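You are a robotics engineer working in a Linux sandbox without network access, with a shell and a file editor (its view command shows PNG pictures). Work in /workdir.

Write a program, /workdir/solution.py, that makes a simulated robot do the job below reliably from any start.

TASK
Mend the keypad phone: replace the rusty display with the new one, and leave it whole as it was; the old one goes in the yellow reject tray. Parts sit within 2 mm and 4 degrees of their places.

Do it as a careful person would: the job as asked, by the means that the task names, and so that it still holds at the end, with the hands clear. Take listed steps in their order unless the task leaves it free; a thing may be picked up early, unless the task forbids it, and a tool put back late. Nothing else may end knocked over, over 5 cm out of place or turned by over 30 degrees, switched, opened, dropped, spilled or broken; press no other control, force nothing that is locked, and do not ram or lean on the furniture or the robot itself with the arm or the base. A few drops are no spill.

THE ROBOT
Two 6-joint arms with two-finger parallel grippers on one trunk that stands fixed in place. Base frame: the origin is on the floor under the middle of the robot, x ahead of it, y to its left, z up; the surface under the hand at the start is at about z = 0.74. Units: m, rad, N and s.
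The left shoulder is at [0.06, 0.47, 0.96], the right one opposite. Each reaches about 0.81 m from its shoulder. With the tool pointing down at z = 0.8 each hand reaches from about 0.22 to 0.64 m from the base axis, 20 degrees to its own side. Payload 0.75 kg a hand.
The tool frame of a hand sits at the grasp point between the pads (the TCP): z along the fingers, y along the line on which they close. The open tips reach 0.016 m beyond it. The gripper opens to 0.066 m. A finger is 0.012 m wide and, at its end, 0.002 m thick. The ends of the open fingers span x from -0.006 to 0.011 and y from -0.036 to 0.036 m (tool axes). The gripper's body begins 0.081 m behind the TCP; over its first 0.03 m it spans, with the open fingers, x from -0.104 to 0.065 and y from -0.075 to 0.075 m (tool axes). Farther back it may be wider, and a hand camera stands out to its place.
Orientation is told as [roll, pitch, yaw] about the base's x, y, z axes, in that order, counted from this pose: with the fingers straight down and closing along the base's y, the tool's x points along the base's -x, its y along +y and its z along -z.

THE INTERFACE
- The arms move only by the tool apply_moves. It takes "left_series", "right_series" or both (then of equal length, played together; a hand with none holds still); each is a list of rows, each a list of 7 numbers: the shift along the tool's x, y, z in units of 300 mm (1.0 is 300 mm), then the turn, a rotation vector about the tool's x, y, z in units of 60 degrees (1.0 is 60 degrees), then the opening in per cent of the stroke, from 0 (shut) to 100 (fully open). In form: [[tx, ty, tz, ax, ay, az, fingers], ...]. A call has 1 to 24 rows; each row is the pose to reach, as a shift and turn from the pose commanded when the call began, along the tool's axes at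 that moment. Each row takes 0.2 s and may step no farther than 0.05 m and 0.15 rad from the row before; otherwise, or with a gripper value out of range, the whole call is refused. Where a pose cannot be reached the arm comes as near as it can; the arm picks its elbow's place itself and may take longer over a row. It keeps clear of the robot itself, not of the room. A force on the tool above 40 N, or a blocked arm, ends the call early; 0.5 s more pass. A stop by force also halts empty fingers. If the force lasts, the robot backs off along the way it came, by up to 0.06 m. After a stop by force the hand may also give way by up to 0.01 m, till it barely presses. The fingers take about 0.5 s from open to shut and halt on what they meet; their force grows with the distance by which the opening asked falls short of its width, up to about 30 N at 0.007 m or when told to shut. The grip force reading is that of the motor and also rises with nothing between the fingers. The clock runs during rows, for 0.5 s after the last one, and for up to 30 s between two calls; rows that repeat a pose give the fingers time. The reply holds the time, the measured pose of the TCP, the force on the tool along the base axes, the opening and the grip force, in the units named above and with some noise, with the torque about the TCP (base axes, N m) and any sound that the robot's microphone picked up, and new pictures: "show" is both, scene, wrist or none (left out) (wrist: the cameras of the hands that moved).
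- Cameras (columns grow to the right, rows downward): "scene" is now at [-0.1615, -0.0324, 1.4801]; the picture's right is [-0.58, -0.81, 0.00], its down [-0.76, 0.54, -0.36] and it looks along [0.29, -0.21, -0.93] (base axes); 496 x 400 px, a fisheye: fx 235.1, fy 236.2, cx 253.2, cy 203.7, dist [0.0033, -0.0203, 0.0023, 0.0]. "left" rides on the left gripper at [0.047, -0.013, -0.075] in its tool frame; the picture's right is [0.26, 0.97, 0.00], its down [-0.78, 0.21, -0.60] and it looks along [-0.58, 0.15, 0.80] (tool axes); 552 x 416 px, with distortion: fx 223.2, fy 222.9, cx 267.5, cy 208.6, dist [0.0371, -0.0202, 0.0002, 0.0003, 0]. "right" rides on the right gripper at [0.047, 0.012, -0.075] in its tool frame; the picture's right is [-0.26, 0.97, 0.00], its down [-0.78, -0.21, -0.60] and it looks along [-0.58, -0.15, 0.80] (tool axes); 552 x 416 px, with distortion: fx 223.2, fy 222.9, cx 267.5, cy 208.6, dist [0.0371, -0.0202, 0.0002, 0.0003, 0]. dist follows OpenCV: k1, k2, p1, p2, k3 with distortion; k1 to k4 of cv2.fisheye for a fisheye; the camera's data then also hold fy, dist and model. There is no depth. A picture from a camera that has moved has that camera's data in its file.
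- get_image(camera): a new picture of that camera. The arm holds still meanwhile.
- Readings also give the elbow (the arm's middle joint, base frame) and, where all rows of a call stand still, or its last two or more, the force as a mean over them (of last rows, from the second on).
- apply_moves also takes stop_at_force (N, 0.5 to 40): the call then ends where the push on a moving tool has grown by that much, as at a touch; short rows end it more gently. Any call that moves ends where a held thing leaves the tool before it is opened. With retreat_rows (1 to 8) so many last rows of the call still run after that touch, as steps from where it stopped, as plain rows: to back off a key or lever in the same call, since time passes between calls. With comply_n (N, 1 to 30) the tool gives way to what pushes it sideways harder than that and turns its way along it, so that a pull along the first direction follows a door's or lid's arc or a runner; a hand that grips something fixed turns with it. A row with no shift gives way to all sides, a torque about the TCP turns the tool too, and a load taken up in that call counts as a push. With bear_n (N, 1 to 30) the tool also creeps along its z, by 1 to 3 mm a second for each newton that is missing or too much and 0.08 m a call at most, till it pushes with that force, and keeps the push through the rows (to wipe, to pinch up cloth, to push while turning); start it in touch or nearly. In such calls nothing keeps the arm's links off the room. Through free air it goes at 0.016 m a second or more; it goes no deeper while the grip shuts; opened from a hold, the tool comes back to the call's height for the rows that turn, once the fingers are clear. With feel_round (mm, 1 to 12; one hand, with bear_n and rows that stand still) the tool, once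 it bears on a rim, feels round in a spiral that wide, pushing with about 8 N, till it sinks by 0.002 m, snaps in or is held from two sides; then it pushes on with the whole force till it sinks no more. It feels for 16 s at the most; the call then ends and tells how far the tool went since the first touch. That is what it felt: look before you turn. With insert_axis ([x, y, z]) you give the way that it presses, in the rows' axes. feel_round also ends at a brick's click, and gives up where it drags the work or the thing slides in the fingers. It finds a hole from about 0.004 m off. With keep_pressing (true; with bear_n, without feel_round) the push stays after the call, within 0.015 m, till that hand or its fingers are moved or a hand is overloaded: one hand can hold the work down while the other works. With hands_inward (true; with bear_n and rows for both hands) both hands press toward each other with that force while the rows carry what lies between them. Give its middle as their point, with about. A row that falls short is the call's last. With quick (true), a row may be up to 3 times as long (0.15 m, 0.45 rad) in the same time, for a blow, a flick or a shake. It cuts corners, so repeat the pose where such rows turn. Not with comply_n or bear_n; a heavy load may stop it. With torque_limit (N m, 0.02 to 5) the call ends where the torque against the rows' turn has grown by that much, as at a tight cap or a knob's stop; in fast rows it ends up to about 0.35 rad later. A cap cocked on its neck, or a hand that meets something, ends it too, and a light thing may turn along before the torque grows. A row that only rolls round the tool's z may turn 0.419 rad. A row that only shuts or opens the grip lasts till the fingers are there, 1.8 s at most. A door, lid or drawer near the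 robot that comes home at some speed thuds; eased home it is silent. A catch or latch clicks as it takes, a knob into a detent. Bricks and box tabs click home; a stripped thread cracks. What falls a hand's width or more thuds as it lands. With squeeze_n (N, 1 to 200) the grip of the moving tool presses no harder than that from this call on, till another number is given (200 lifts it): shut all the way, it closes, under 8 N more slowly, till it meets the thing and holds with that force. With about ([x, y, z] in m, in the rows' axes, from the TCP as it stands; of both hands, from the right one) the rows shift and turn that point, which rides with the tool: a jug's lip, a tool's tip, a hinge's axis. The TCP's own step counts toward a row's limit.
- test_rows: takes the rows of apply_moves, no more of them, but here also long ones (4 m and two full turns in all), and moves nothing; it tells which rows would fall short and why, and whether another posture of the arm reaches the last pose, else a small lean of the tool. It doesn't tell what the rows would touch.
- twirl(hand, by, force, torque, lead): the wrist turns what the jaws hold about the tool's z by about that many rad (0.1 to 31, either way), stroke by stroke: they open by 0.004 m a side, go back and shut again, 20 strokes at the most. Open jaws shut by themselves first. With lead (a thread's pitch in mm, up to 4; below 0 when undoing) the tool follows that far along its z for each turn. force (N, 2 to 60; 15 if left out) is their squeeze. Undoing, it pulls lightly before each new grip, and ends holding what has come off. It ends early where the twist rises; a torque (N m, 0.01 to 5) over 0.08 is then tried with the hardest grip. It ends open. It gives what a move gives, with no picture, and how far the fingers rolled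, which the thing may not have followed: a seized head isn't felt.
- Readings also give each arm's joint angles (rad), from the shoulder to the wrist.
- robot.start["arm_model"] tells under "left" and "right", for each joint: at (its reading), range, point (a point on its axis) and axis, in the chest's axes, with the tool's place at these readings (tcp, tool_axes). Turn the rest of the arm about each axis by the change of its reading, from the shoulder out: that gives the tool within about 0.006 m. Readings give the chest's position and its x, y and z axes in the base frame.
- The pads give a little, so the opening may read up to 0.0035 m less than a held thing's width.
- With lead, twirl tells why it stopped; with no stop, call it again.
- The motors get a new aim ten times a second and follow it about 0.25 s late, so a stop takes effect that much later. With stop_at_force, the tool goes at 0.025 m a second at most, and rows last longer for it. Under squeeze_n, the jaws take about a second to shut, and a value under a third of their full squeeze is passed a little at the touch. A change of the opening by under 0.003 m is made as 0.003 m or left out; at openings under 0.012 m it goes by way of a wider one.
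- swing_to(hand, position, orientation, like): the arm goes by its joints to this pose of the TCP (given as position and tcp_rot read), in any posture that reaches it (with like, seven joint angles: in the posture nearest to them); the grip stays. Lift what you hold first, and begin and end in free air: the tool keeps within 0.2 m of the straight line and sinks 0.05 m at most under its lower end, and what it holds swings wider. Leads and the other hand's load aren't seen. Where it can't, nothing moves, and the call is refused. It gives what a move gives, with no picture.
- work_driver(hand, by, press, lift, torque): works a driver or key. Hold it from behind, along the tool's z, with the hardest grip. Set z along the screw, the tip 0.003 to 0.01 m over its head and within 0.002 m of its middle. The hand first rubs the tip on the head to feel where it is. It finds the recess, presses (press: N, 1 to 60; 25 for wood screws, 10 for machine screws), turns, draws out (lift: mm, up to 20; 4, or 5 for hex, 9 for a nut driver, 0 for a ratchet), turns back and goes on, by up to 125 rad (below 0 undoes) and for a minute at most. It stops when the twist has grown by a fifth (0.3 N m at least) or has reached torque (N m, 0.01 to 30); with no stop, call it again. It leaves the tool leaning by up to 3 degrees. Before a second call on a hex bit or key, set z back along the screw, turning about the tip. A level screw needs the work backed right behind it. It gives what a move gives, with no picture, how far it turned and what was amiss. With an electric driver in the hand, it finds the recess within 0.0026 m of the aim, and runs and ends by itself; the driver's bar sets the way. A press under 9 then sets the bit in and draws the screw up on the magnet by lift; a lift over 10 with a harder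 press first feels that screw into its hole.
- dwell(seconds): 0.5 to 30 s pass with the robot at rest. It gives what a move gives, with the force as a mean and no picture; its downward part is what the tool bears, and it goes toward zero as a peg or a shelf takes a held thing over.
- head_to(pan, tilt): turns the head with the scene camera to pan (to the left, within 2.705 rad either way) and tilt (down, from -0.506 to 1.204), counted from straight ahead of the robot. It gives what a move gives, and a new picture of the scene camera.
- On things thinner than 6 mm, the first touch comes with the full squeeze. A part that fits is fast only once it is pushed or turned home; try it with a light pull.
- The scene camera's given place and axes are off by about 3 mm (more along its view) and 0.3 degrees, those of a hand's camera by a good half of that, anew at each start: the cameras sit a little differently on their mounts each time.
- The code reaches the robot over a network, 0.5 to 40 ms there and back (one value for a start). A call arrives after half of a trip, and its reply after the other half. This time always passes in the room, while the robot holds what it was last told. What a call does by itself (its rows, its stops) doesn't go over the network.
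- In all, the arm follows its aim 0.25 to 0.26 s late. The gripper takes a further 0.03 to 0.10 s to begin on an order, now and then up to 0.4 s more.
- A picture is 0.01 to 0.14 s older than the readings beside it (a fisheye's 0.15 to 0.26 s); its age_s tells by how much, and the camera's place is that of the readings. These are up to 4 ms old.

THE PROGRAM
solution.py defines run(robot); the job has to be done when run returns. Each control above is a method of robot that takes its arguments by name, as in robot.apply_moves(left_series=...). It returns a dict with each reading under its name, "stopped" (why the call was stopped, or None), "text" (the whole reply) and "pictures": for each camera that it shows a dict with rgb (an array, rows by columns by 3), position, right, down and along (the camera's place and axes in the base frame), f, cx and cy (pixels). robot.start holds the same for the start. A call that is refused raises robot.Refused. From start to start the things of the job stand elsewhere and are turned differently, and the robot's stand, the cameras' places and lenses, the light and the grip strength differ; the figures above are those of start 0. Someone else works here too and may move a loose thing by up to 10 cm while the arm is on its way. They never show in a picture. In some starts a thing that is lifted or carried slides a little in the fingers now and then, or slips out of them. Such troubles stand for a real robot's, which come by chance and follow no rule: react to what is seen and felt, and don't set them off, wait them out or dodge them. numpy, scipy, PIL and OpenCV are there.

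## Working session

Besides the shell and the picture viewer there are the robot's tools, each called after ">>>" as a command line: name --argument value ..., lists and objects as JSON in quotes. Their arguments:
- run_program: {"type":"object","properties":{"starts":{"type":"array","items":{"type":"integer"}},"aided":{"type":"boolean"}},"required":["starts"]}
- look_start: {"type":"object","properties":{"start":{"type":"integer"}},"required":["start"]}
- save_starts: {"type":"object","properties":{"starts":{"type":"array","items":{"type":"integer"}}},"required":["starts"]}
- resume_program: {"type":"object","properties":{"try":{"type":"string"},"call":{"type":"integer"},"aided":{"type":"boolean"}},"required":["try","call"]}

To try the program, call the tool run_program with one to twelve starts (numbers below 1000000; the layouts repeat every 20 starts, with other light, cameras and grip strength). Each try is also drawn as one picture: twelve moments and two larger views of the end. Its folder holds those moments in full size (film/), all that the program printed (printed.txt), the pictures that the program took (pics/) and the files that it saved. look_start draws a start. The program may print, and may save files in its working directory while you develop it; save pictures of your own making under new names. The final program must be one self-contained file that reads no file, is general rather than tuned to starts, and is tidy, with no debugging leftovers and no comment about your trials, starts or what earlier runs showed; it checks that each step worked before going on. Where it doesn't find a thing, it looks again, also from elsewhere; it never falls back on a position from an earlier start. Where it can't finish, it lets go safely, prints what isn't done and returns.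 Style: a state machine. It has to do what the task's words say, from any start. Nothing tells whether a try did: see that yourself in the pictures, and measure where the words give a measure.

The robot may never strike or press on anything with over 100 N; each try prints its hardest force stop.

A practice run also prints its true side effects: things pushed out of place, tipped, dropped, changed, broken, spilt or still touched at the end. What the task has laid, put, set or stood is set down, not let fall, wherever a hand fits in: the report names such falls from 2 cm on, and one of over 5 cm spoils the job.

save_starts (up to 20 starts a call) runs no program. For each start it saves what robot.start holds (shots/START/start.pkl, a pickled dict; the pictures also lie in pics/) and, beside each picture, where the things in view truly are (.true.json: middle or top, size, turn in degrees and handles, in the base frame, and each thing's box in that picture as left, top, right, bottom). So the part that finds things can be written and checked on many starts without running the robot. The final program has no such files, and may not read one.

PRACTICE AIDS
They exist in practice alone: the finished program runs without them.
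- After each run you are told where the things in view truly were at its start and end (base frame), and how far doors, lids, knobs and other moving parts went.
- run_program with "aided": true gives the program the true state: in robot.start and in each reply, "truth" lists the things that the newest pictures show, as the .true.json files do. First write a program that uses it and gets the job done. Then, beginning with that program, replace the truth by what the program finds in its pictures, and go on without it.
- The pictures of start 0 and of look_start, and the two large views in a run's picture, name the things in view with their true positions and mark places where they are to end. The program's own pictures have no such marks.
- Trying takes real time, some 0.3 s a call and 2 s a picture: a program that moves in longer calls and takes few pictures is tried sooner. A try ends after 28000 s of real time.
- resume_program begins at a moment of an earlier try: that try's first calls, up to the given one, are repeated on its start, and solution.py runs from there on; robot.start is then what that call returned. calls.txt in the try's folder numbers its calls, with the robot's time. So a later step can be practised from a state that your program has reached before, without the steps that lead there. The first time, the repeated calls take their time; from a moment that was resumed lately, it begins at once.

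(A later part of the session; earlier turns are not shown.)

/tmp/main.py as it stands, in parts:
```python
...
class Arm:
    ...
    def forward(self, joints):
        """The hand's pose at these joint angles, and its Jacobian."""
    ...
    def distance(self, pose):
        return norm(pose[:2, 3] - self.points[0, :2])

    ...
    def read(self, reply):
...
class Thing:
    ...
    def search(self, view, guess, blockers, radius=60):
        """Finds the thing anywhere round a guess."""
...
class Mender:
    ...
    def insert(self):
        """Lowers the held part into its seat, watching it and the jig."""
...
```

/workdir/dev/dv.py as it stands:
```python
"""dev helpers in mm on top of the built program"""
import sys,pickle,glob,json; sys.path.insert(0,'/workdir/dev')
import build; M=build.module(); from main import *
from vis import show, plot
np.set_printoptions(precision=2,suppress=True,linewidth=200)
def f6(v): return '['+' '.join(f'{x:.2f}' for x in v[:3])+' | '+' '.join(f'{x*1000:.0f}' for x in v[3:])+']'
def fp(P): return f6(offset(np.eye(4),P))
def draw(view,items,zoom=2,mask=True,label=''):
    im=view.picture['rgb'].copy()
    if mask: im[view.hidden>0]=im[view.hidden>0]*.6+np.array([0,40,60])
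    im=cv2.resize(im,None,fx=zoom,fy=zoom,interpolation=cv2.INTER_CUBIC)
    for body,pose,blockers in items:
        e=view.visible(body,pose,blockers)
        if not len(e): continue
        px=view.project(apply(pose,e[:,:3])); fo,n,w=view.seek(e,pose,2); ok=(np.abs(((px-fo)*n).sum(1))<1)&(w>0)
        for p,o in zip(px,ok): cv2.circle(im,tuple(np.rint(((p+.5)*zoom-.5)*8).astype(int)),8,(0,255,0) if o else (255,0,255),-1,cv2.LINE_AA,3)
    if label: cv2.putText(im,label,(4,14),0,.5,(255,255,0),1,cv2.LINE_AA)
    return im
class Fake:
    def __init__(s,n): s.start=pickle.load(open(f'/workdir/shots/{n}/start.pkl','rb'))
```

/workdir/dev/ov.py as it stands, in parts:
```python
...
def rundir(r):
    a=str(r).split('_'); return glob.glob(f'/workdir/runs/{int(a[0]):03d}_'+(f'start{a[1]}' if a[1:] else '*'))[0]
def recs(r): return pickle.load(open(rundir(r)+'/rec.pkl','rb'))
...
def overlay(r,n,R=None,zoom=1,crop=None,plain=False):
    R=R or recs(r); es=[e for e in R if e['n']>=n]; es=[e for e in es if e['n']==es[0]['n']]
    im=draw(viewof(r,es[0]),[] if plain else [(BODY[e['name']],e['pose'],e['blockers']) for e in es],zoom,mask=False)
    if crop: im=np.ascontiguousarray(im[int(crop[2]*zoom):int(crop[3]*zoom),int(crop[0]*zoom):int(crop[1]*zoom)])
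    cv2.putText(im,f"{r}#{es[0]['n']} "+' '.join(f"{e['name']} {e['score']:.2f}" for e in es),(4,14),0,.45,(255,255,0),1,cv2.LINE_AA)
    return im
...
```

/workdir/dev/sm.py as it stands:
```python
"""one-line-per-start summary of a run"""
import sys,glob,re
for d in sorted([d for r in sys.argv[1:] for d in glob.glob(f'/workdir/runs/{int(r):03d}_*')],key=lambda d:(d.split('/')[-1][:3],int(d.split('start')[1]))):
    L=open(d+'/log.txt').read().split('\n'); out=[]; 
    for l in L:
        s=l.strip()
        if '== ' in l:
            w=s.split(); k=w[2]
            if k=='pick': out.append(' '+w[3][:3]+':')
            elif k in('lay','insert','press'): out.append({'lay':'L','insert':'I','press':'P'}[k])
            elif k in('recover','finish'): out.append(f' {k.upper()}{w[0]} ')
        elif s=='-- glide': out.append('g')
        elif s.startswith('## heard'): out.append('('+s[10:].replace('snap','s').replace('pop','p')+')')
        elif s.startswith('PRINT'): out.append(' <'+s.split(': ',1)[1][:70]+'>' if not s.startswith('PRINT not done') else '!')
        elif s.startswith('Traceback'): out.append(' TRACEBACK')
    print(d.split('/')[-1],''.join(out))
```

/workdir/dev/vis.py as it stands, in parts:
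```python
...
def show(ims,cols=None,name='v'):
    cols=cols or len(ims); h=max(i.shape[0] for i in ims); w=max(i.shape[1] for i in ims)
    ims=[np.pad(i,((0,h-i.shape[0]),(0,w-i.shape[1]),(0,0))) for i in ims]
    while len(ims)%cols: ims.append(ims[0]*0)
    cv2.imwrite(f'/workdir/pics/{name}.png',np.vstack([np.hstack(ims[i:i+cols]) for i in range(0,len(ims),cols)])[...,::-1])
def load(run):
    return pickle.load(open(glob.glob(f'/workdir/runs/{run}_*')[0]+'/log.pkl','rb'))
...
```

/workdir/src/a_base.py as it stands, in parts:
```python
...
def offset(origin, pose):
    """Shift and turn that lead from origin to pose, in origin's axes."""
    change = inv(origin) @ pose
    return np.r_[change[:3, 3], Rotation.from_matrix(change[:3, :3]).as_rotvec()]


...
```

```bash
cd /workdir; python3 dev/sm.py 24 | cut -c1-600; cat > dev/lg.py <<'E'
"""lg.py run_start from to : log lines between call numbers"""
import sys,glob,re
a=sys.argv[1].split('_'); L=open(glob.glob(f'/workdir/runs/{int(a[0]):03d}_start{a[1]}')[0]+'/log.txt').read().split('\n'); lo,hi=int(sys.argv[2]),int(sys.argv[3]); n=0
skip=sys.argv[4] if len(sys.argv)>4 else None
for l in L:
    m=re.match(r'\s*#(\d+)',l)
    if m: n=int(m.group(1))
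    if lo<=n<=hi and l.strip() and not(skip and re.search(skip,l)): print(re.sub(' +',' ',l.strip())[:150].replace('.00',''))
E
grep -n "left the tool" runs/024_start[135]/log.txt | grep STOP | cut -c1-60; grep -B14 -A12 "STOP" runs/024_start1/log.txt | cut -c1-140
```

```text
024_start0  cov:(p)L bat:L cha:(p)L boa:L rus:L new:L new:Ig boa:Ig cha:IgP(s) bat:Ig cov:IgP(s) FINISH#548 
024_start1  cov:(p)L bat:L cha:(p)L boa:L rus:L rus:L new: <the left arm stopped: stopped in row 4 (left hand): the held thing lef> RECOVER#280  new:L new:Igg boa:Ig cha:IgP(s) bat:Ig cov:IgP(s) FINISH#698 
024_start2  cov:(p)L bat:L cha:(p)L boa:L rus:L <the new display is not to be seen> RECOVER#211  <the new display is not to be seen> RECOVER#244  <the new display is not to be seen> RECOVER#277  <the new display is not to be seen> RECOVER#310  <the new display is not to be seen> RECOVER#342  <the new display is not to be seen> RECOVER#375  <the new display is not to be seen> RECOVER#408  <the new display is not to be seen> RECOVER#441  <the new display is not to be seen> RECOVER#473  <the new display is not to be seen> RECOVER#506  <the new display is not to be seen> RECOVER#538  FINISH#540 !!
024_start3  cov:(p)L bat:L cha:(p)L boa:L rus:L <the reject tray is not where it was> RECOVER#163  <there is no free place on the table> RECOVER#166  <there is no free place on the table> RECOVER#169  <there is no free place on the table> RECOVER#172 L rus:L new:L new:Ig <the right arm stopped: stopped in row 2 (right hand): the held thing l> RECOVER#353  new: <the fingers did not close on it> RECOVER#381  boa:Igggg <it does not sink into its seat> RECOVER#521 L boa:Igggg <it does not sink into its seat> RECOVER#673 L boa:Igggg <it does not sink into its seat> RECOVER#810 L boa:Igggg <it does 
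024_start4  cov:(p)L bat:L cha:(p)L boa:L rus:L new:L new:Ig boa:Ig cha:IgP(s) bat:Ig cov:I(p) <the cover is not where it was> RECOVER#534 L <the cover is not where it was> RECOVER#539 L <the cover is not where it was> RECOVER#544 L <the cover is not where it was> RECOVER#549 L <the cover is not where it was> RECOVER#554 L <the cover is not where it was> RECOVER#559 L <the cover is not where it was> RECOVER#564 L <the cover is not where it was> RECOVER#569 L <the cover is not where it was> RECOVER#574 L <the right arm stopped: stopped in row 4 (right hand): the held thing l> RECOVER#577  FINIS
024_start5  cov:(p, p)(s)L bat:L cha:(p)L boa:L rus:L new:L new:I <the right arm stopped: stopped in row 11 (right hand): the held thing > RECOVER#252  <the new display is not to be seen> RECOVER#286  <the new display is not to be seen> RECOVER#314  <the new display is not to be seen> RECOVER#349  <the new display is not to be seen> RECOVER#383  <the new display is not to be seen> RECOVER#417  <the new display is not to be seen> RECOVER#437  <the new display is not to be seen> RECOVER#457  <the new display is not to be seen> RECOVER#485  FINISH#487 !!!!!
runs/024_start1/log.txt:326:   ## STOP stopped in row 4 (lef
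runs/024_start3/log.txt:447:   ## STOP stopped in row 2 (rig
runs/024_start5/log.txt:301:   ## STOP stopped in row 11 (ri
    #268 new display ok 1.00/184 n1 [515.62 184.28 755.49 | -6 1 -476] T[517 182] z755 y-26 t0
  steer [-1.04 0.02 -0.77 | 8 11 -10] f [ 3.  -1.9 -1.5]
    #270 new display ok 1.00/184 n1 [515.59 184.42 755.39 | -6 1 -476] T[517 182] z755 y-26 t0
  steer [-1.21 -0.01 -1.65 | 6 9 -10] f [ 2.4 -1.1 -0.6]
    #272 new display ok 1.00/182 n1 [515.69 184.50 755.50 | -6 1 -475] T[517 182] z755 y-26 t0
  steer [-0.13 -0.82 0.41 | 5 8 -11] f [-2.9  2.2  0.4]
    #274 new display ok 1.00/184 n1 [515.65 184.51 755.48 | -6 0 -475] T[517 182] z755 y-26 t0
  steer [-0.20 -0.83 0.53 | 6 10 -11] f [-2.   0.8 -0.4]
    #276 new display ok 1.00/184 n1 [515.68 184.49 755.47 | -5 0 -475] T[517 182] z755 y-26 t0
  steer [0.07 -0.72 1.14 | 6 10 -11] f [-3.7  2.3  0.1]
  open 0 -> 36.7 [515.76 183.67 758.10 | -2 11 -487] f [-0.8 -0.5  0.2]
    #279 new display ok 0.99/152 n1 [515.34 183.31 755.89 | -7 2 -487] T[517 181] z755 y-27 t1
  level left [0.01 0.02 0.00 | 7 -4 -0] trim [ -7. -26.  50.  18. -43.  -4.]
  -- lift
   ## STOP stopped in row 4 (left hand): the held thing left the tool; the commanded pose is now the measured one
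PRINT new display to jig: the left arm stopped: stopped in row 4 (left hand): the held thing left the tool; the commanded pose is now the me
#280 == recover new display > jig
  -- release
  open 45 -> 44.9 [517.05 181.78 762.86 | 2 8 -490] f [ 1.1 -0.6 -1.2]
  move [3.77 -2.59 9.62 | -14 -20 -1] f [ 2.1 -1.  -1.2]
#282 == look new display > jig
  move [1.68 0.14 5.91 | -6 -11 1] f [ 5.1 -2.6 -2.1]
    #284 new display ok 1.00/187 n7 [516.90 187.45 754.61 | -4 1 -495] T[519 185] z755 y-27 t0
#284 == pick new display > jig
  move [1.08 -0.93 7.23 | -4 -7 1] f [ 0.8  0.2 -1.2]
  move [-0.52 0.38 0.22 | -3 -1 0] f [-4.   2.1  0. ]
  move [-0.54 0.82 -0.42 | -1 1 3] f [ 0.3 -0.6  1.3]
```

```bash
cd /workdir && python3 dev/lg.py 24_5 232 256; echo; python3 dev/lg.py 24_3 318 384 'jig ok'
```

```text
#234 new display ok 1/187 n7 [422.57 12.29 741.20 | 1 -0 12] T[421 14] z740 y2 t0
plan right 0.15 [406.32 -114.40 769 | -0 -0 -30]
open 45 -> 44.8 [401.36 11.25 786.34 | -8 -99 -32] f [-2.8 -5.2 0. ]
move [0.90 -1.32 0.29 | 5 -2 -7] f [-2.4 -4.4 0.4]
#237 new display ok 1/187 n1 [422.47 13.05 741.23 | 5 3 12] T[421 14] z740 y2 t0
move [-0.44 0.50 -1.42 | 0 4 2] f [-2.5 -3.7 1.5]
#239 new display ok 1/187 n1 [422.11 13.22 741.37 | 8 3 13] T[421 14] z740 y2 t0
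move [-0.38 -0.13 1.85 | -0 2 -2] f [ 3. 4.1 -0.1]
#241 new display ok 1/187 n1 [422.40 13 741.74 | 7 3 13] T[421 14] z740 y2 t0
steer [0.84 0.07 2.61 | 5 -1 -3] f [ 2. 4.7 -0.5]
#243 new display ok 1/187 n1 [422.15 12.87 741.59 | 8 3 13] T[421 14] z740 y2 t0
steer [0.26 -0.40 0.06 | 4 0 -8] f [ 1.4 2.1 -0.6]
#245 new display ok 0.99/187 n1 [422.25 12.85 741.54 | 9 3 14] T[421 14] z740 y2 t0
open 0 -> 36.8 [422.22 12.46 743.35 | 13 -148 3] f [1.9 3.8 2. ]
#247 new display ok 1/149 n1 [422.25 12.28 741.46 | 11 2 2] T[421 13] z740 y2 t0
-- lift
move [-0.98 -1.63 -3.70 | -8 3 5] f [-0.7 -1.5 -1.2]
push [0 0 5] [424.57 13.62 749.68 | 15 -157 6] f [ 2.8 4.1 -2.2]
move [-1.38 -2.84 -5.91 | -6 2 -6] f [ 3.8 5.6 -2.4]
#250 == insert new display > jig
move [-0.71 0.62 -2.94 | 1 -0 4] f [ 1.1 2.3 -1.2]
## STOP stopped in row 11 (right hand): the held thing left the tool; the commanded pose is now the measured one
PRINT new display to jig: the right arm stopped: stopped in row 11 (right hand): the held thing left the tool; the commanded pose is now the measured 
#252 == recover new display > jig
-- release
open 45 -> 45.3 [408.86 -113.35 799.15 | -4 -150 -28] f [ 0.5 1.6 -1.5]
move [2.95 4.77 9.76 | 23 -15 -4] f [-0.1 0.9 -1.8]
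#254 == look new display > jig
move [1.66 1.49 6.41 | 9 -12 8] f [-2.7 -2.9 0.4]
#256 new display NO 0.45/165 n7 [389.80 -55.44 755.94 | 19 -4 -1399] T[387 -44] z740 y192 t180
move [0.42 0.87 3.55 | 7 -2 2] f [ 0.1 1.1 -2.3]
move [0.66 0.78 1.25 | 4 -2 -1] f [-1.9 -1.2 1.2]
move [-0.12 -0.73 -1.10 | 0 -4 1] f [-0.4 0.2 0.4]

#319 == insert new display > jig
move [0.41 1.78 2.25 | 5 -0 -1] f [-0.9 -0.6 -1.8]
move [1.19 -1.38 2.91 | -2 -0 -6] f [3.4 3. 0. ]
-- hover
#322 new display ok 0.98/151 n1 [409.55 -173.94 798.19 | 1 0 -94] T[ 407 -168] z795 y0 t1
miss [0.95 -7.67 27.73 | 9 3 -5]
move [-1.93 -0.45 -2.06 | -3 1 -1] f [ 0.2 -0.1 0.4]
#324 new display ok 0.93/151 n1 [407.05 -166.75 776.41 | -9 -1 -91] T[ 405 -161] z773 y0 t1
miss [-1.59 -0.54 5.39 | -3 3 -3]
move [1.32 -0.13 0.19 | 2 -4 9] f [ 0.1 -0.1 2. ]
#326 new display ok 0.92/151 n1 [410.09 -166.25 779.27 | -3 -8 -79] T[ 408 -160] z776 y0 t1
miss [1.35 -0.15 8.22 | 3 -3 8]
move [-0.50 0.76 -0.47 | 4 -4 1] f [-0.7 0.7 1. ]
#328 new display ok 0.96/151 n1 [408.05 -165.20 778.77 | -0 -8 -87] T[ 406 -159] z775 y0 t1
miss [-0.68 1.08 7.66 | 5 -4 -0]
-- glide
#329 new display ok 0.96/151 n1 [408.02 -165.18 778.81 | 1 -8 -87] T[ 406 -159] z775 y0 t1
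miss [-0.71 1.10 7.67 | 6 -4 -0]
steer [-1.03 -0.31 -0.96 | 3 -2 2] f [0.4 0.4 1. ]
#331 new display ok 0.95/151 n1 [407.48 -166.77 777.44 | -1 -6 -86] T[ 405 -161] z774 y0 t1
miss [-1.23 -0.42 6.53 | 4 -2 1]
steer [0.64 -0.67 0.92 | -1 3 1] f [-2.7 -2.5 0.4]
#333 new display ok 0.94/151 n1 [408.87 -166.90 779.07 | -4 -1 -87] T[ 407 -161] z776 y0 t1
miss [0.31 -0.98 8.18 | 2 3 1]
steer [-0.09 -0.20 0.59 | 1 4 1] f [-1.8 -3.3 1.6]
#335 new display ok 0.95/151 n1 [408.55 -165.92 778.40 | -4 -0 -86] T[ 406 -160] z775 y0 t1
miss [-0.43 -0.03 7.47 | 1 3 2]
steer [-0.01 0.66 0.49 | 1 3 4] f [-2.5 -2.5 0.9]
#337 new display ok 0.95/151 n1 [408.81 -165.26 777.02 | -4 0 -86] T[ 406 -159] z774 y0 t1
miss [-0.04 0.74 6.05 | 1 5 2]
steer [0.57 0.19 -0.04 | -0 7 2] f [-1.9 -2.6 2.3]
#339 new display ok 0.95/151 n1 [409.23 -165.82 776.42 | -4 1 -86] T[ 407 -160] z773 y0 t1
miss [0.38 0.26 5.39 | 1 6 1]
steer [0.61 0.35 0.71 | 0 7 2] f [-2.6 -2. 0.8]
#341 new display ok 0.95/151 n1 [409.33 -165.72 776.03 | -4 1 -86] T[ 407 -160] z772 y0 t1
miss [0.49 0.36 4.96 | 1 6 1]
steer [0.74 0.43 0.98 | 1 7 2] f [-0.9 -2.6 0.6]
#343 new display ok 0.95/151 n1 [409.46 -165.68 776.05 | -3 1 -86] T[ 407 -160] z772 y0 t1
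miss [0.64 0.46 4.97 | 2 6 1]
steer [1.60 1.18 0.94 | 4 3 1] f [-1.5 -1.4 1.4]
#345 new display ok 0.96/151 n1 [410.09 -164.84 774.46 | -0 -1 -86] T[ 408 -159] z771 y0 t1
miss [1.28 1.04 3.48 | 5 4 1]
steer [1.49 0.81 1.18 | 8 0 1] f [3.2 1.3 3.8]
#347 new display ok 0.96/151 n1 [410.36 -164.85 773.44 | 3 -6 -87] T[ 408 -159] z770 y0 t1
miss [1.37 1.20 2.41 | 8 -1 1]
steer [1.19 0.93 1.89 | 10 -4 0] f [3.4 2.1 8.1]
#349 new display ok 0.99/152 n1 [410 -164.95 773.11 | 6 -9 -86] T[ 408 -159] z769 y0 t2
miss [1.18 1.19 1.88 | 11 -5 1]
push [ 0 0 -4] [410.63 -165.21 773.80 | -9 -10 -84] f [ 2.2 1. 11.1]
#351 new display ok 0.98/152 n1 [409.95 -165 773.04 | 8 -12 -85] T[ 408 -159] z769 y0 t2
miss [1.17 1.16 1.78 | 13 -7 2]
-- lift
move [-2.32 -1.46 -4.44 | -7 12 -3] f [ 0.1 0.6 -2.2]
## STOP stopped in row 2 (right hand): the held thing left the tool; the commanded pose is now the measured one
PRINT new display to jig: the right arm stopped: stopped in row 2 (right hand): the held thing left the tool; the commanded pose is now the measured o
#353 == recover new display > jig
-- release
open 45 -> 44.8 [412.83 -162.40 781.91 | -2 -14 -88] f [ 1.2 0.4 -0.9]
move [3.50 3 7.91 | 12 -13 -3] f [ 0.5 0.2 -1.7]
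#355 == look new display > jig
move [2.26 1.88 5.61 | 9 -12 -0] f [ 2.3 3.3 -1. ]
#357 new display ok 0.77/187 n7 [409.59 -167.27 768.23 | -18 -41 -134] T[ 406 -159] z769 y-2 t2
seen new display look [0.97 0.73 -1.48 | -9 -44 -45] False
#358 == pick new display > jig
plan right -0 [408.56 -167.90 769.71 | -7 3 -89]
open 45 -> 44.8 [401.11 -159.04 835.92 | 14 -14 -90] f [ 0.1 1.5 -0.9]
move [2.47 0.50 4.18 | 5 -9 -1] f [0.8 0.2 1.6]
#361 new display ok 0.88/187 n1 [409.34 -164.80 771.22 | 8 -22 -129] T[ 406 -159] z769 y-2 t2
move [0.98 1.76 3.22 | 5 -5 1] f [0.7 1.4 1.1]
#363 new display ok 0.91/187 n1 [408.48 -164.90 772.22 | 16 -10 -127] T[ 406 -159] z769 y-2 t2
move [0.60 1.82 2.53 | 8 -10 2] f [0.5 0.7 0.1]
#365 new display ok 0.91/186 n1 [408.20 -164.92 772.36 | 20 -6 -127] T[ 406 -159] z769 y-2 t2
steer [1.05 1.44 3.23 | 3 -12 2] f [1.1 1. 1.6]
#367 new display ok 0.93/184 n1 [408.41 -164.71 772.53 | 23 -4 -126] T[ 406 -159] z769 y-2 t2
steer [0.91 0.20 2.05 | -1 -12 -1] f [0.5 0.4 1.8]
#369 new display ok 0.91/187 n1 [408.27 -164.62 772.43 | 24 -3 -126] T[ 406 -159] z769 y-2 t2
steer [0.94 -0.08 1.96 | -2 -13 -1] f [0.5 1.1 1. ]
#371 new display ok 0.92/187 n1 [408.30 -164.70 772.45 | 25 -2 -126] T[ 406 -159] z769 y-2 t2
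steer [0.01 0.89 1.54 | -3 -14 1] f [-0.8 -0.2 1.3]
#373 new display ok 0.91/184 n1 [408.10 -164.86 772.41 | 25 -1 -126] T[ 406 -159] z769 y-2 t2
steer [0.98 0.52 1.35 | -7 -10 -1] f [-3.6 -2.6 1.2]
#375 new display ok 0.92/185 n1 [408.48 -164.47 772.53 | 26 -1 -126] T[ 406 -159] z769 y-2 t2
steer [0.81 0.24 1.54 | -7 -10 -1] f [-0.5 -0.1 1. ]
#377 new display ok 0.92/185 n1 [408.49 -164.37 772.52 | 26 -1 -126] T[ 406 -159] z769 y-2 t2
steer [0.90 0.23 1.64 | -8 -10 -1] f [-3.6 -2.8 0.1]
#379 new display ok 0.91/185 n1 [408.49 -164.35 772.52 | 27 -1 -126] T[ 406 -159] z769 y-2 t2
steer [1.10 0.30 1.82 | -10 -9 -1] f [-2.6 -1.7 0. ]
open 0 -> 0.0 [412.30 -161.71 777.90 | 28 -17 -128] f [ 1.7 1. -0.9]
PRINT new display to jig: the fingers did not close on it
#381 == recover new display > jig
-- release
open 45 -> 44.5 [413.13 -161.28 778.41 | 27 -18 -128] f [-0.7 -0.1 -1.3]
move [-0.21 0.19 3.34 | 3 -1 -1] f [ 0. -0.2 -2.1]
#383 == look new display > jig
move [0.16 1.12 4.57 | 8 -6 3] f [ 2.3 2.5 -1.1]
```

```bash
cd /workdir && python3 - <<'E'
import sys; sys.path.insert(0,'dev')
from ov import *
for r in ['24_0','24_1','24_2','24_3','24_4','24_5','23_9']:
    R=recs(r); last=None; seg=[]
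    for e in R:
        if 'display' in e['name'] and e['held'] and e['ok']:
            g=offset(e['pose'],e['hand'])
            if e['state']=='pick': seg.append([e['name'][:3],e['side'][0],e['n'],e['width'],g,g])
            else: seg[-1][5]=g
    for s in seg: print(r,*s[:3],f'{s[3]:.1f}',f6(s[4]),f6(s[5]-s[4]))
show([overlay('24_5',247,zoom=2,crop=(120,420,60,300),plain=True),overlay('24_1',279,zoom=2,crop=(120,420,60,300),plain=True)],2)
E
sed -n '246,256p' runs/024_start5/calls.txt | cut -c1-250
```

```text
24_0 rus r 177 36.9 [-1.00 0.01 1.31 | 0 55 0] [-0.05 0.02 -0.15 | 1 1 0]
24_0 new l 219 36.9 [-0.91 -0.04 0.53 | -2 2 -0] [0.00 0.00 0.00 | 0 0 0]
24_0 new r 251 36.9 [-0.26 0.00 1.53 | -1 -4 -0] [0.00 -0.02 -0.28 | 1 1 1]
24_1 rus r 179 36.7 [0.28 -0.03 1.64 | 0 -141 1] [0.00 0.00 0.00 | 0 0 0]
24_1 rus l 224 36.7 [-0.69 -0.01 1.63 | -0 -141 2] [0.13 0.05 -0.14 | 2 -2 1]
24_1 new l 279 36.7 [0.35 0.10 2.33 | 1 11 -0] [0.00 0.00 0.00 | 0 0 0]
24_1 new l 301 36.7 [-0.50 -0.04 1.35 | 3 4 0] [0.00 0.00 0.00 | 0 0 0]
24_1 new r 336 36.7 [0.24 0.00 0.63 | -0 -147 0] [0.26 -0.10 -0.56 | -7 13 1]
24_2 rus r 163 36.9 [0.15 0.04 3.18 | 1 -350 -1] [0.11 0.01 -0.06 | 2 1 -0]
24_3 rus r 158 36.7 [-0.32 0.03 1.16 | -0 7 -0] [0.04 -0.00 -0.01 | -1 -1 -1]
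24_3 rus r 206 36.7 [-0.71 0.01 1.68 | -2 -3 1] [0.00 -0.00 -0.09 | -1 -0 1]
24_3 new l 284 36.7 [-1.56 -0.01 1.30 | -2 -346 -0] [0.00 0.00 0.00 | 0 0 0]
24_3 new r 317 36.7 [0.38 -0.03 1.07 | -3 1 -1] [0.19 -0.04 -0.29 | -13 -1 2]
24_4 rus r 169 37.0 [-0.14 0.03 0.47 | 1 92 -0] [0.02 -0.01 -0.18 | 2 -0 -0]
24_4 new l 212 37.0 [0.47 -0.12 1.92 | 3 -106 1] [0.00 0.00 0.00 | 0 0 0]
24_4 new r 258 37.0 [-0.17 -0.07 2.17 | -2 -46 1] [0.18 -0.02 -0.27 | -11 -8 2]
24_5 rus r 158 36.8 [0.40 -0.06 1.64 | 0 -100 1] [0.01 -0.00 -0.07 | 0 1 0]
24_5 new l 210 36.8 [0.47 -0.06 1.46 | -1 -8 1] [0.00 0.00 0.00 | 0 0 0]
24_5 new r 247 36.8 [0.12 -0.03 1.88 | -0 -150 0] [0.00 0.00 0.00 | 0 0 0]
246 282.2 s apply_moves
247 282.2 s get_image
248 283.8 s apply_moves
249 284.7 s apply_moves
250 286.2 s apply_moves
251 288.0 s apply_moves
252 291.0 s apply_moves
253 292.3 s apply_moves
254 294.3 s apply_moves
255 295.8 s apply_moves
256 295.8 s get_imageTraceback (most recent call last):
  File "<stdin>", line 9, in <module>
IndexError: list index out of range
```

```bash
cd /workdir && cat > dev/jm.py <<'E'
import sys; sys.path.insert(0,'/workdir/dev')
from ov import *
A={s:Arm(Fake(0),s,[]) for s in ('left','right')}
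def rows(runs):
    out=[]
    for r in runs:
        M=pickle.load(open(rundir(r)+'/mot.pkl','rb')); prev={}
        for i,(s,a,j,f,c) in enumerate(M):
            if s in prev and abs(prev[s][0]-a[0]).max()<.08:
                pa,pj,pc=prev[s]; al=np.vstack([pa,a])
                out.append(dict(r=r,s=s,c=c,pc=pc,a=al,j=j,pj=pj,f=f,slack=j-a[-1],move=j-pj,n=len(a),last=al[-1]-al[-3] if len(al)>2 else al[-1]-al[0]))
            prev[s]=(a[-1],j,c)
    return out
if __name__=='__main__':
    D=rows([f'24_{i}' for i in range(6)]+['23_0','23_1','23_9'])
    for J in (0,1,2,3,4,5):
        print('joint',J)
        for sg in (1,-1):
            line=[]
            for lo,hi in ((0.3,1.5),(1.5,4),(4,8),(8,16),(16,30),(30,90)):
                x=np.array([d['slack'][J]*1000 for d in D if d['c']=='drive' and d['n']>3 and lo<d['last'][J]*1000*sg<hi and d['move'][J]*sg>.004 and abs(d['f'][2])<4])
                line.append(f'{lo}-{hi}: '+(f'{np.median(x):.1f}±{x.std():.1f}({len(x)})' if len(x)>3 else '-'))
            x=np.array([d['slack'][J]*1000 for d in D if d['c']=='steer' and d['move'][J]*sg>.002 and abs(d['f'][2])<3])
            print('  ',sg,' '.join(line),f' steer {np.median(x):.1f}±{x.std():.1f}({len(x)})' if len(x) else '')
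E
python3 dev/jm.py
```

```text
joint 0
   1 0.3-1.5: -2.0±1.6(54) 1.5-4: -2.3±2.0(40) 4-8: -3.5±2.4(30) 8-16: -2.4±1.9(43) 16-30: -0.5±2.1(71) 30-90: -2.2±3.3(6)  steer -2.3±1.5(54)
   -1 0.3-1.5: 1.1±2.0(36) 1.5-4: 2.3±1.5(39) 4-8: 1.7±2.2(23) 8-16: 2.5±2.6(52) 16-30: 1.2±2.3(51) 30-90: 1.4±3.2(40)  steer 2.3±1.6(65)
joint 1
   1 0.3-1.5: - 1.5-4: 9.9±2.7(11) 4-8: 5.3±7.0(133) 8-16: 4.2±6.0(148) 16-30: 5.0±4.2(86) 30-90: 4.0±5.8(169)  steer 4.7±6.1(437)
   -1 0.3-1.5: - 1.5-4: 34.5±9.6(112) 4-8: 34.1±9.0(151) 8-16: 33.3±9.2(126) 16-30: 30.1±7.5(160) 30-90: 29.3±7.5(114)  steer 18.1±8.1(7)
joint 2
   1 0.3-1.5: 0.3±5.8(111) 1.5-4: 0.7±4.2(101) 4-8: -0.4±5.0(77) 8-16: 0.4±6.3(68) 16-30: -0.5±4.8(52) 30-90: -1.3±5.5(63)  steer -0.7±6.5(182)
   -1 0.3-1.5: 7.3±4.7(82) 1.5-4: 11.2±4.1(99) 4-8: 10.5±4.3(50) 8-16: 12.6±7.1(89) 16-30: 14.9±4.8(102) 30-90: 14.1±8.2(107)  steer 10.3±7.7(270)
joint 3
   1 0.3-1.5: -0.8±2.2(90) 1.5-4: -1.4±2.7(86) 4-8: -2.7±3.6(33) 8-16: -3.4±2.2(17) 16-30: -0.4±2.8(7) 30-90: -4.1±2.4(8)  steer 0.9±4.9(20)
   -1 0.3-1.5: 0.3±2.7(90) 1.5-4: 2.0±2.9(70) 4-8: 3.2±3.2(33) 8-16: 5.4±2.1(10) 16-30: 2.8±2.4(6) 30-90: 4.7±2.7(10)  steer 1.0±3.9(39)
joint 4
   1 0.3-1.5: - 1.5-4: -1.2±4.1(72) 4-8: -2.3±4.4(119) 8-16: -4.1±4.7(146) 16-30: -3.7±4.4(78) 30-90: -3.6±5.0(262)  steer -2.0±5.6(230)
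   -1 0.3-1.5: - 1.5-4: 0.2±1.6(11) 4-8: 2.0±4.6(133) 8-16: 3.8±4.8(189) 16-30: 3.3±4.2(126) 30-90: 4.0±4.9(105)  steer 3.9±4.2(341)
joint 5
   1 0.3-1.5: 0.2±3.1(79) 1.5-4: -1.8±3.6(82) 4-8: -2.7±4.4(38) 8-16: -3.0±4.2(44) 16-30: -2.8±3.9(63) 30-90: -3.4±2.7(29)  steer -0.7±3.9(99)
   -1 0.3-1.5: -0.2±2.5(63) 1.5-4: 2.5±2.9(69) 4-8: 2.9±3.6(56) 8-16: 1.6±4.4(41) 16-30: 3.2±3.9(58) 30-90: 2.5±4.3(47)  steer 1.6±5.0(100)
```

```bash
cd /workdir && python3 - <<'E'
import sys; sys.path.insert(0,'dev')
from jm import *
runs=[f'24_{i}' for i in range(6)]+['23_0','23_1','23_9']
D=rows(runs)
for J in (1,2):
  print('joint',J)
  for side in ('right','left'):
    for r in runs:
        E=[d for d in D if d['r']==r and d['s']==side and d['c']=='drive' and d['n']>3 and abs(d['last'][J])>.0015 and d['move'][J]*np.sign(d['last'][J])>.004 and abs(d['f'][2])<4]
        if len(E)<25: continue
        a=A[side]; L=np.array([a.distance(a.forward(d['j'])[0])-480 for d in E])/100; sg=np.array([np.sign(d['last'][J]) for d in E]); y=np.array([d['slack'][J]*1000 for d in E])
        X=np.c_[np.ones(len(E)),L,-sg,-sg*L]; w=np.ones(len(E))
        for _ in range(10):
            c=np.linalg.lstsq(X*w[:,None],y*w,rcond=None)[0]; res=y-X@c; w=1/np.sqrt(1+(res/4)**2)
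        print(' ',side[0],r,len(E),'sag,dsag,F,dF',c.round(1),'mad',(1.48*np.median(abs(res))).round(1),'sd',res.std().round(1),'L',L.min().round(1),L.max().round(1))
E
```

```text
joint 1
  r 24_0 114 sag,dsag,F,dF [21.   5.2 15.   2.2] mad 1.7 sd 2.2 L -2.0 1.2
  r 24_1 105 sag,dsag,F,dF [20.1  5.4 14.6  2.6] mad 3.7 sd 4.6 L -0.9 1.3
  r 24_2 113 sag,dsag,F,dF [19.8  4.  14.8  2.6] mad 3.0 sd 3.4 L -1.9 1.6
  r 24_3 225 sag,dsag,F,dF [13.4 10.6 14.4  2.4] mad 6.6 sd 7.0 L -2.2 0.8
  r 24_4 133 sag,dsag,F,dF [21.2  5.4 14.7  1.9] mad 2.9 sd 3.5 L -2.0 1.3
  r 24_5 114 sag,dsag,F,dF [20.   4.  14.6  1.9] mad 2.0 sd 3.4 L -2.0 1.2
  r 23_0 83 sag,dsag,F,dF [20.1  4.  14.5  2.2] mad 1.8 sd 2.4 L -2.0 1.2
  r 23_1 40 sag,dsag,F,dF [20.4  4.9 15.7  1.3] mad 3.9 sd 4.4 L -0.9 1.3
  r 23_9 113 sag,dsag,F,dF [20.7  4.1 14.6  2. ] mad 2.5 sd 2.8 L -1.6 1.7
  l 24_1 30 sag,dsag,F,dF [19.2  7.1 16.6 -1.7] mad 2.5 sd 7.5 L 0.5 1.2
  l 24_2 36 sag,dsag,F,dF [22.3 10.   6.1 -9.8] mad 1.5 sd 1.6 L -0.8 -0.5
  l 24_5 32 sag,dsag,F,dF [19.3  3.5 14.8  3.3] mad 2.4 sd 2.0 L -0.4 1.1
joint 2
  r 24_0 72 sag,dsag,F,dF [ 5.9  0.6  5.  -0.6] mad 2.7 sd 4.3 L -2.0 1.2
  r 24_1 89 sag,dsag,F,dF [ 5.9 -0.1  8.1 -0.5] mad 5.8 sd 8.4 L -0.9 1.3
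  r 24_2 95 sag,dsag,F,dF [8.6 0.8 7.3 0.4] mad 4.9 sd 7.1 L -1.9 1.6
  r 24_3 101 sag,dsag,F,dF [4.8 1.5 6.3 0.2] mad 4.8 sd 5.2 L -2.2 0.8
  r 24_4 85 sag,dsag,F,dF [ 7.2 -0.5  5.9  0.5] mad 4.0 sd 4.3 L -2.0 1.3
  r 24_5 95 sag,dsag,F,dF [ 8.1  1.5  6.3 -0.4] mad 4.2 sd 5.0 L -2.0 1.2
  r 23_0 46 sag,dsag,F,dF [ 6.7  1.2  5.8 -0.1] mad 2.5 sd 4.5 L -2.0 1.2
  r 23_1 32 sag,dsag,F,dF [8.3 1.8 8.2 2. ] mad 5.7 sd 6.6 L -0.9 1.3
  r 23_9 68 sag,dsag,F,dF [ 5.7 -0.3  4.9 -1.3] mad 4.2 sd 4.9 L -1.6 1.7
  l 24_1 25 sag,dsag,F,dF [ 17.6 -18.7   1.8   8.7] mad 3.7 sd 5.3 L 0.5 1.2
  l 24_2 36 sag,dsag,F,dF [ -3.5 -17.9  18.   16.1] mad 2.2 sd 2.2 L -0.8 -0.5
  l 24_5 29 sag,dsag,F,dF [7.2 0.6 5.7 3.5] mad 2.9 sd 2.6 L -0.4 1.1
```

```bash
cd /workdir && python3 - <<'E'
import sys; sys.path.insert(0,'dev')
from jm import *
runs=[f'24_{i}' for i in (0,2,4)]+['23_0','23_1','23_9']
D=rows(runs)
for J in (1,2,3,4):
        E=[d for d in D if d['c']=='drive' and d['n']>3 and abs(d['last'][J])>.003 and d['move'][J]*np.sign(d['last'][J])>.006 and abs(d['f'][2])<4]
        L=np.array([-A[d['s']].forward(d['j'])[1][2,J] for d in E])/100; sg=np.array([np.sign(d['last'][J]) for d in E]); y=np.array([d['slack'][J]*1000 for d in E])
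        X=np.c_[np.ones(len(E)),L,-sg,-sg*abs(L)]; w=np.ones(len(E))
        for _ in range(10):
            c=np.linalg.lstsq(X*w[:,None],y*w,rcond=None)[0]; res=y-X@c; w=1/np.sqrt(1+(res/4)**2)
        print(J,len(E),'sag,dsag,F,dF',c.round(2),'mad',(1.48*np.median(abs(res))).round(1),'sd',res.std().round(1),'L',np.percentile(L,[2,50,98]).round(1))
E
python3 dev/lg.py 24_4 518 536
```

```text
1 647 sag,dsag,F,dF [-1.22  4.48  4.64  2.06] mad 2.6 sd 3.2 L [2.9 4.5 6.2]
2 386 sag,dsag,F,dF [0.2  2.75 3.17 1.51] mad 4.5 sd 6.1 L [1.8 2.5 3.4]
3 85 sag,dsag,F,dF [0.65 2.59 1.98 3.61] mad 2.8 sd 2.7 L [-0.2 -0.1  0.6]
4 673 sag,dsag,F,dF [ 0.15 -3.78  2.83  5.53] mad 4.4 sd 4.7 L [-0.2 -0.1  0.4]
#519 cover ok 1/167 n1 [354.56 -388.14 754.87 | -1 0 15] T[ 352 -390] z755 y-1 t0
steer [-0.52 0.71 -1.42 | -1 0 4] f [0.5 0.6 0.7]
#521 cover ok 1/163 n1 [354.68 -388.12 754.81 | -1 1 15] T[ 352 -390] z755 y-1 t0
steer [2.23 -0.51 0.09 | -2 6 4] f [-2.2 -0.6 0.9]
#523 cover ok 1/166 n1 [354.22 -388.45 754.98 | 1 -2 15] T[ 352 -390] z755 y-1 t0
steer [0.62 -0.56 0.12 | -7 18 4] f [ 0.5 -0.4 -1. ]
#525 cover ok 1/167 n1 [354.18 -388.16 754.95 | 1 -2 15] T[ 352 -390] z755 y-1 t0
steer [0.25 0.47 0.57 | -7 18 4] f [-0.4 -0.8 -0.5]
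#527 cover ok 1/164 n1 [354.24 -388.15 754.91 | 1 -2 15] T[ 352 -390] z755 y-1 t0
open 0 -> 49.2 [336.66 -388.19 760.57 | -6 14 19] f [1.5 0.3 0. ]
#529 cover ok 1/144 n1 [354.40 -387.95 755.27 | -6 -3 15] T[ 353 -390] z755 y-1 t0
-- lift
move [0.58 0.81 1.79 | 4 -2 3] f [ 0.9 -1.3 -1.9]
move [0.51 0.67 0.47 | 5 -2 4] f [-0.8 0. -2.2]
#531 == insert cover > jig
move [-0.91 -0.07 2.34 | 0 -3 1] f [-0.4 0.6 -2.9]
## heard: pop
move [9.81 -35.75 -10.77 | -67 37 -75] f [-11.8 -26.4 9.6]
-- hover
#534 cover NO 0.19/145 n4 [393.51 -144.01 784.58 | -69 51 -90] T[ 392 -149] z752 y-7 t21
PRINT cover to jig: the cover is not where it was
#534 == recover cover > jig
-- lift
move [1.46 0.63 -1.72 | 8 -2 -2] f [ 1.1 -0.9 -1.7]
move [0.50 0.73 1.06 | 7 -3 1] f [ 0. 0.8 -2.5]
#536 == lay cover > jig
move [-0.56 0.46 0.12 | -0 3 3] f [ 2.9 2.6 -1.5]
move [3.88 0.62 4 | 6 -11 1] f [ 2.2 0.5 -1.8]
```

```bash
cd /workdir && python3 dev/lg.py 24_2 176 212 'move' | head -20; python3 dev/lg.py 24_3 150 164 'move|steer'; python3 - <<'E'
import sys; sys.path.insert(0,'dev')
from ov import *
R=recs('24_2'); ns=[e['n'] for e in R if e['name']=='new display'][:3]
show([overlay('24_2',n,R) for n in ns]+[overlay('24_3',163)],2)
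E
```

```text
#179 rusty display ok 0.97/187 n7 [310.01 126.18 743.20 | 5 -34 836] T[308 128] z744 y49 t0
#180 reject tray ok 0.96/91 n1 [306.82 125.43 739.19 | 17 12 28] T[305 127] z740 y3 t0
#180 == look new display > jig
#186 new display NO 0.30/161 n7 [369.68 -171.06 738.41 | -1 3 -31] T[479 134] z755 y-4 t0
#188 new display NO 0.42/187 n7 [325.51 -233.73 746.07 | 3 -12 1538] T[479 134] z755 y-4 t0
#190 new display NO 0.34/187 n7 [393.19 -226.92 740.87 | -7 -21 -34] T[479 134] z755 y-4 t0
#195 new display NO 0.29/187 n7 [298.80 132.92 749.28 | -5 51 876] T[479 134] z755 y-4 t0
#201 new display NO 0.25/187 n7 [297.99 131.09 751.47 | 10 26 890] T[479 134] z755 y-4 t0
#205 new display NO 0.26/187 n7 [291.79 127.29 765.64 | -9 44 857] T[479 134] z755 y-4 t0
#211 new display NO 0.13/187 n7 [290.94 126.91 768.53 | 7 3 922] T[479 134] z755 y-4 t0
PRINT new display to jig: the new display is not to be seen
#211 == recover new display > jig
-- release
open 45 -> 44.8 [279.70 110.15 815.70 | 87 -183 898] f [-1.7 -7.1 0. ]
#150 rusty display ok 0.91/187 n1 [408.69 -166.31 771.63 | -9 -2 -89] T[ 406 -160] z769 y0 t0
#152 rusty display ok 0.92/187 n1 [408.24 -166.27 771.85 | -8 -7 -88] T[ 406 -160] z769 y0 t0
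#154 rusty display ok 0.94/187 n1 [408.36 -166.12 771.85 | -6 -10 -88] T[ 406 -160] z769 y0 t0
#156 rusty display ok 0.93/185 n1 [408.25 -166.03 771.70 | -6 -11 -88] T[ 406 -160] z769 y0 t0
seen rusty display pick [-0.48 0.09 0.77 | -0 -7 -1] 0.99
open 0 -> 36.7 [408.12 -166.07 772.97 | -8 -4 -91] f [ 0.9 -0.6 -0.2]
#158 rusty display ok 0.91/152 n1 [408.46 -166.06 771.62 | -8 -11 -90] T[ 406 -160] z769 y0 t0
-- lift
#160 == lay rusty display > reject tray
#163 rusty display ok 0.95/152 n1 [303.52 34.40 794.17 | -2 1 111] T[296 39] z790 y12 t1
#163 reject tray NO 0.11/56 n1 [307.44 30.14 735.24 | 15 80 115] T[305 30] z740 y3 t0
PRINT rusty display to reject tray: the reject tray is not where it was
#163 == recover rusty display > reject tray
-- lift
PRINT rusty display to reject tray: there is no free place on the table
```

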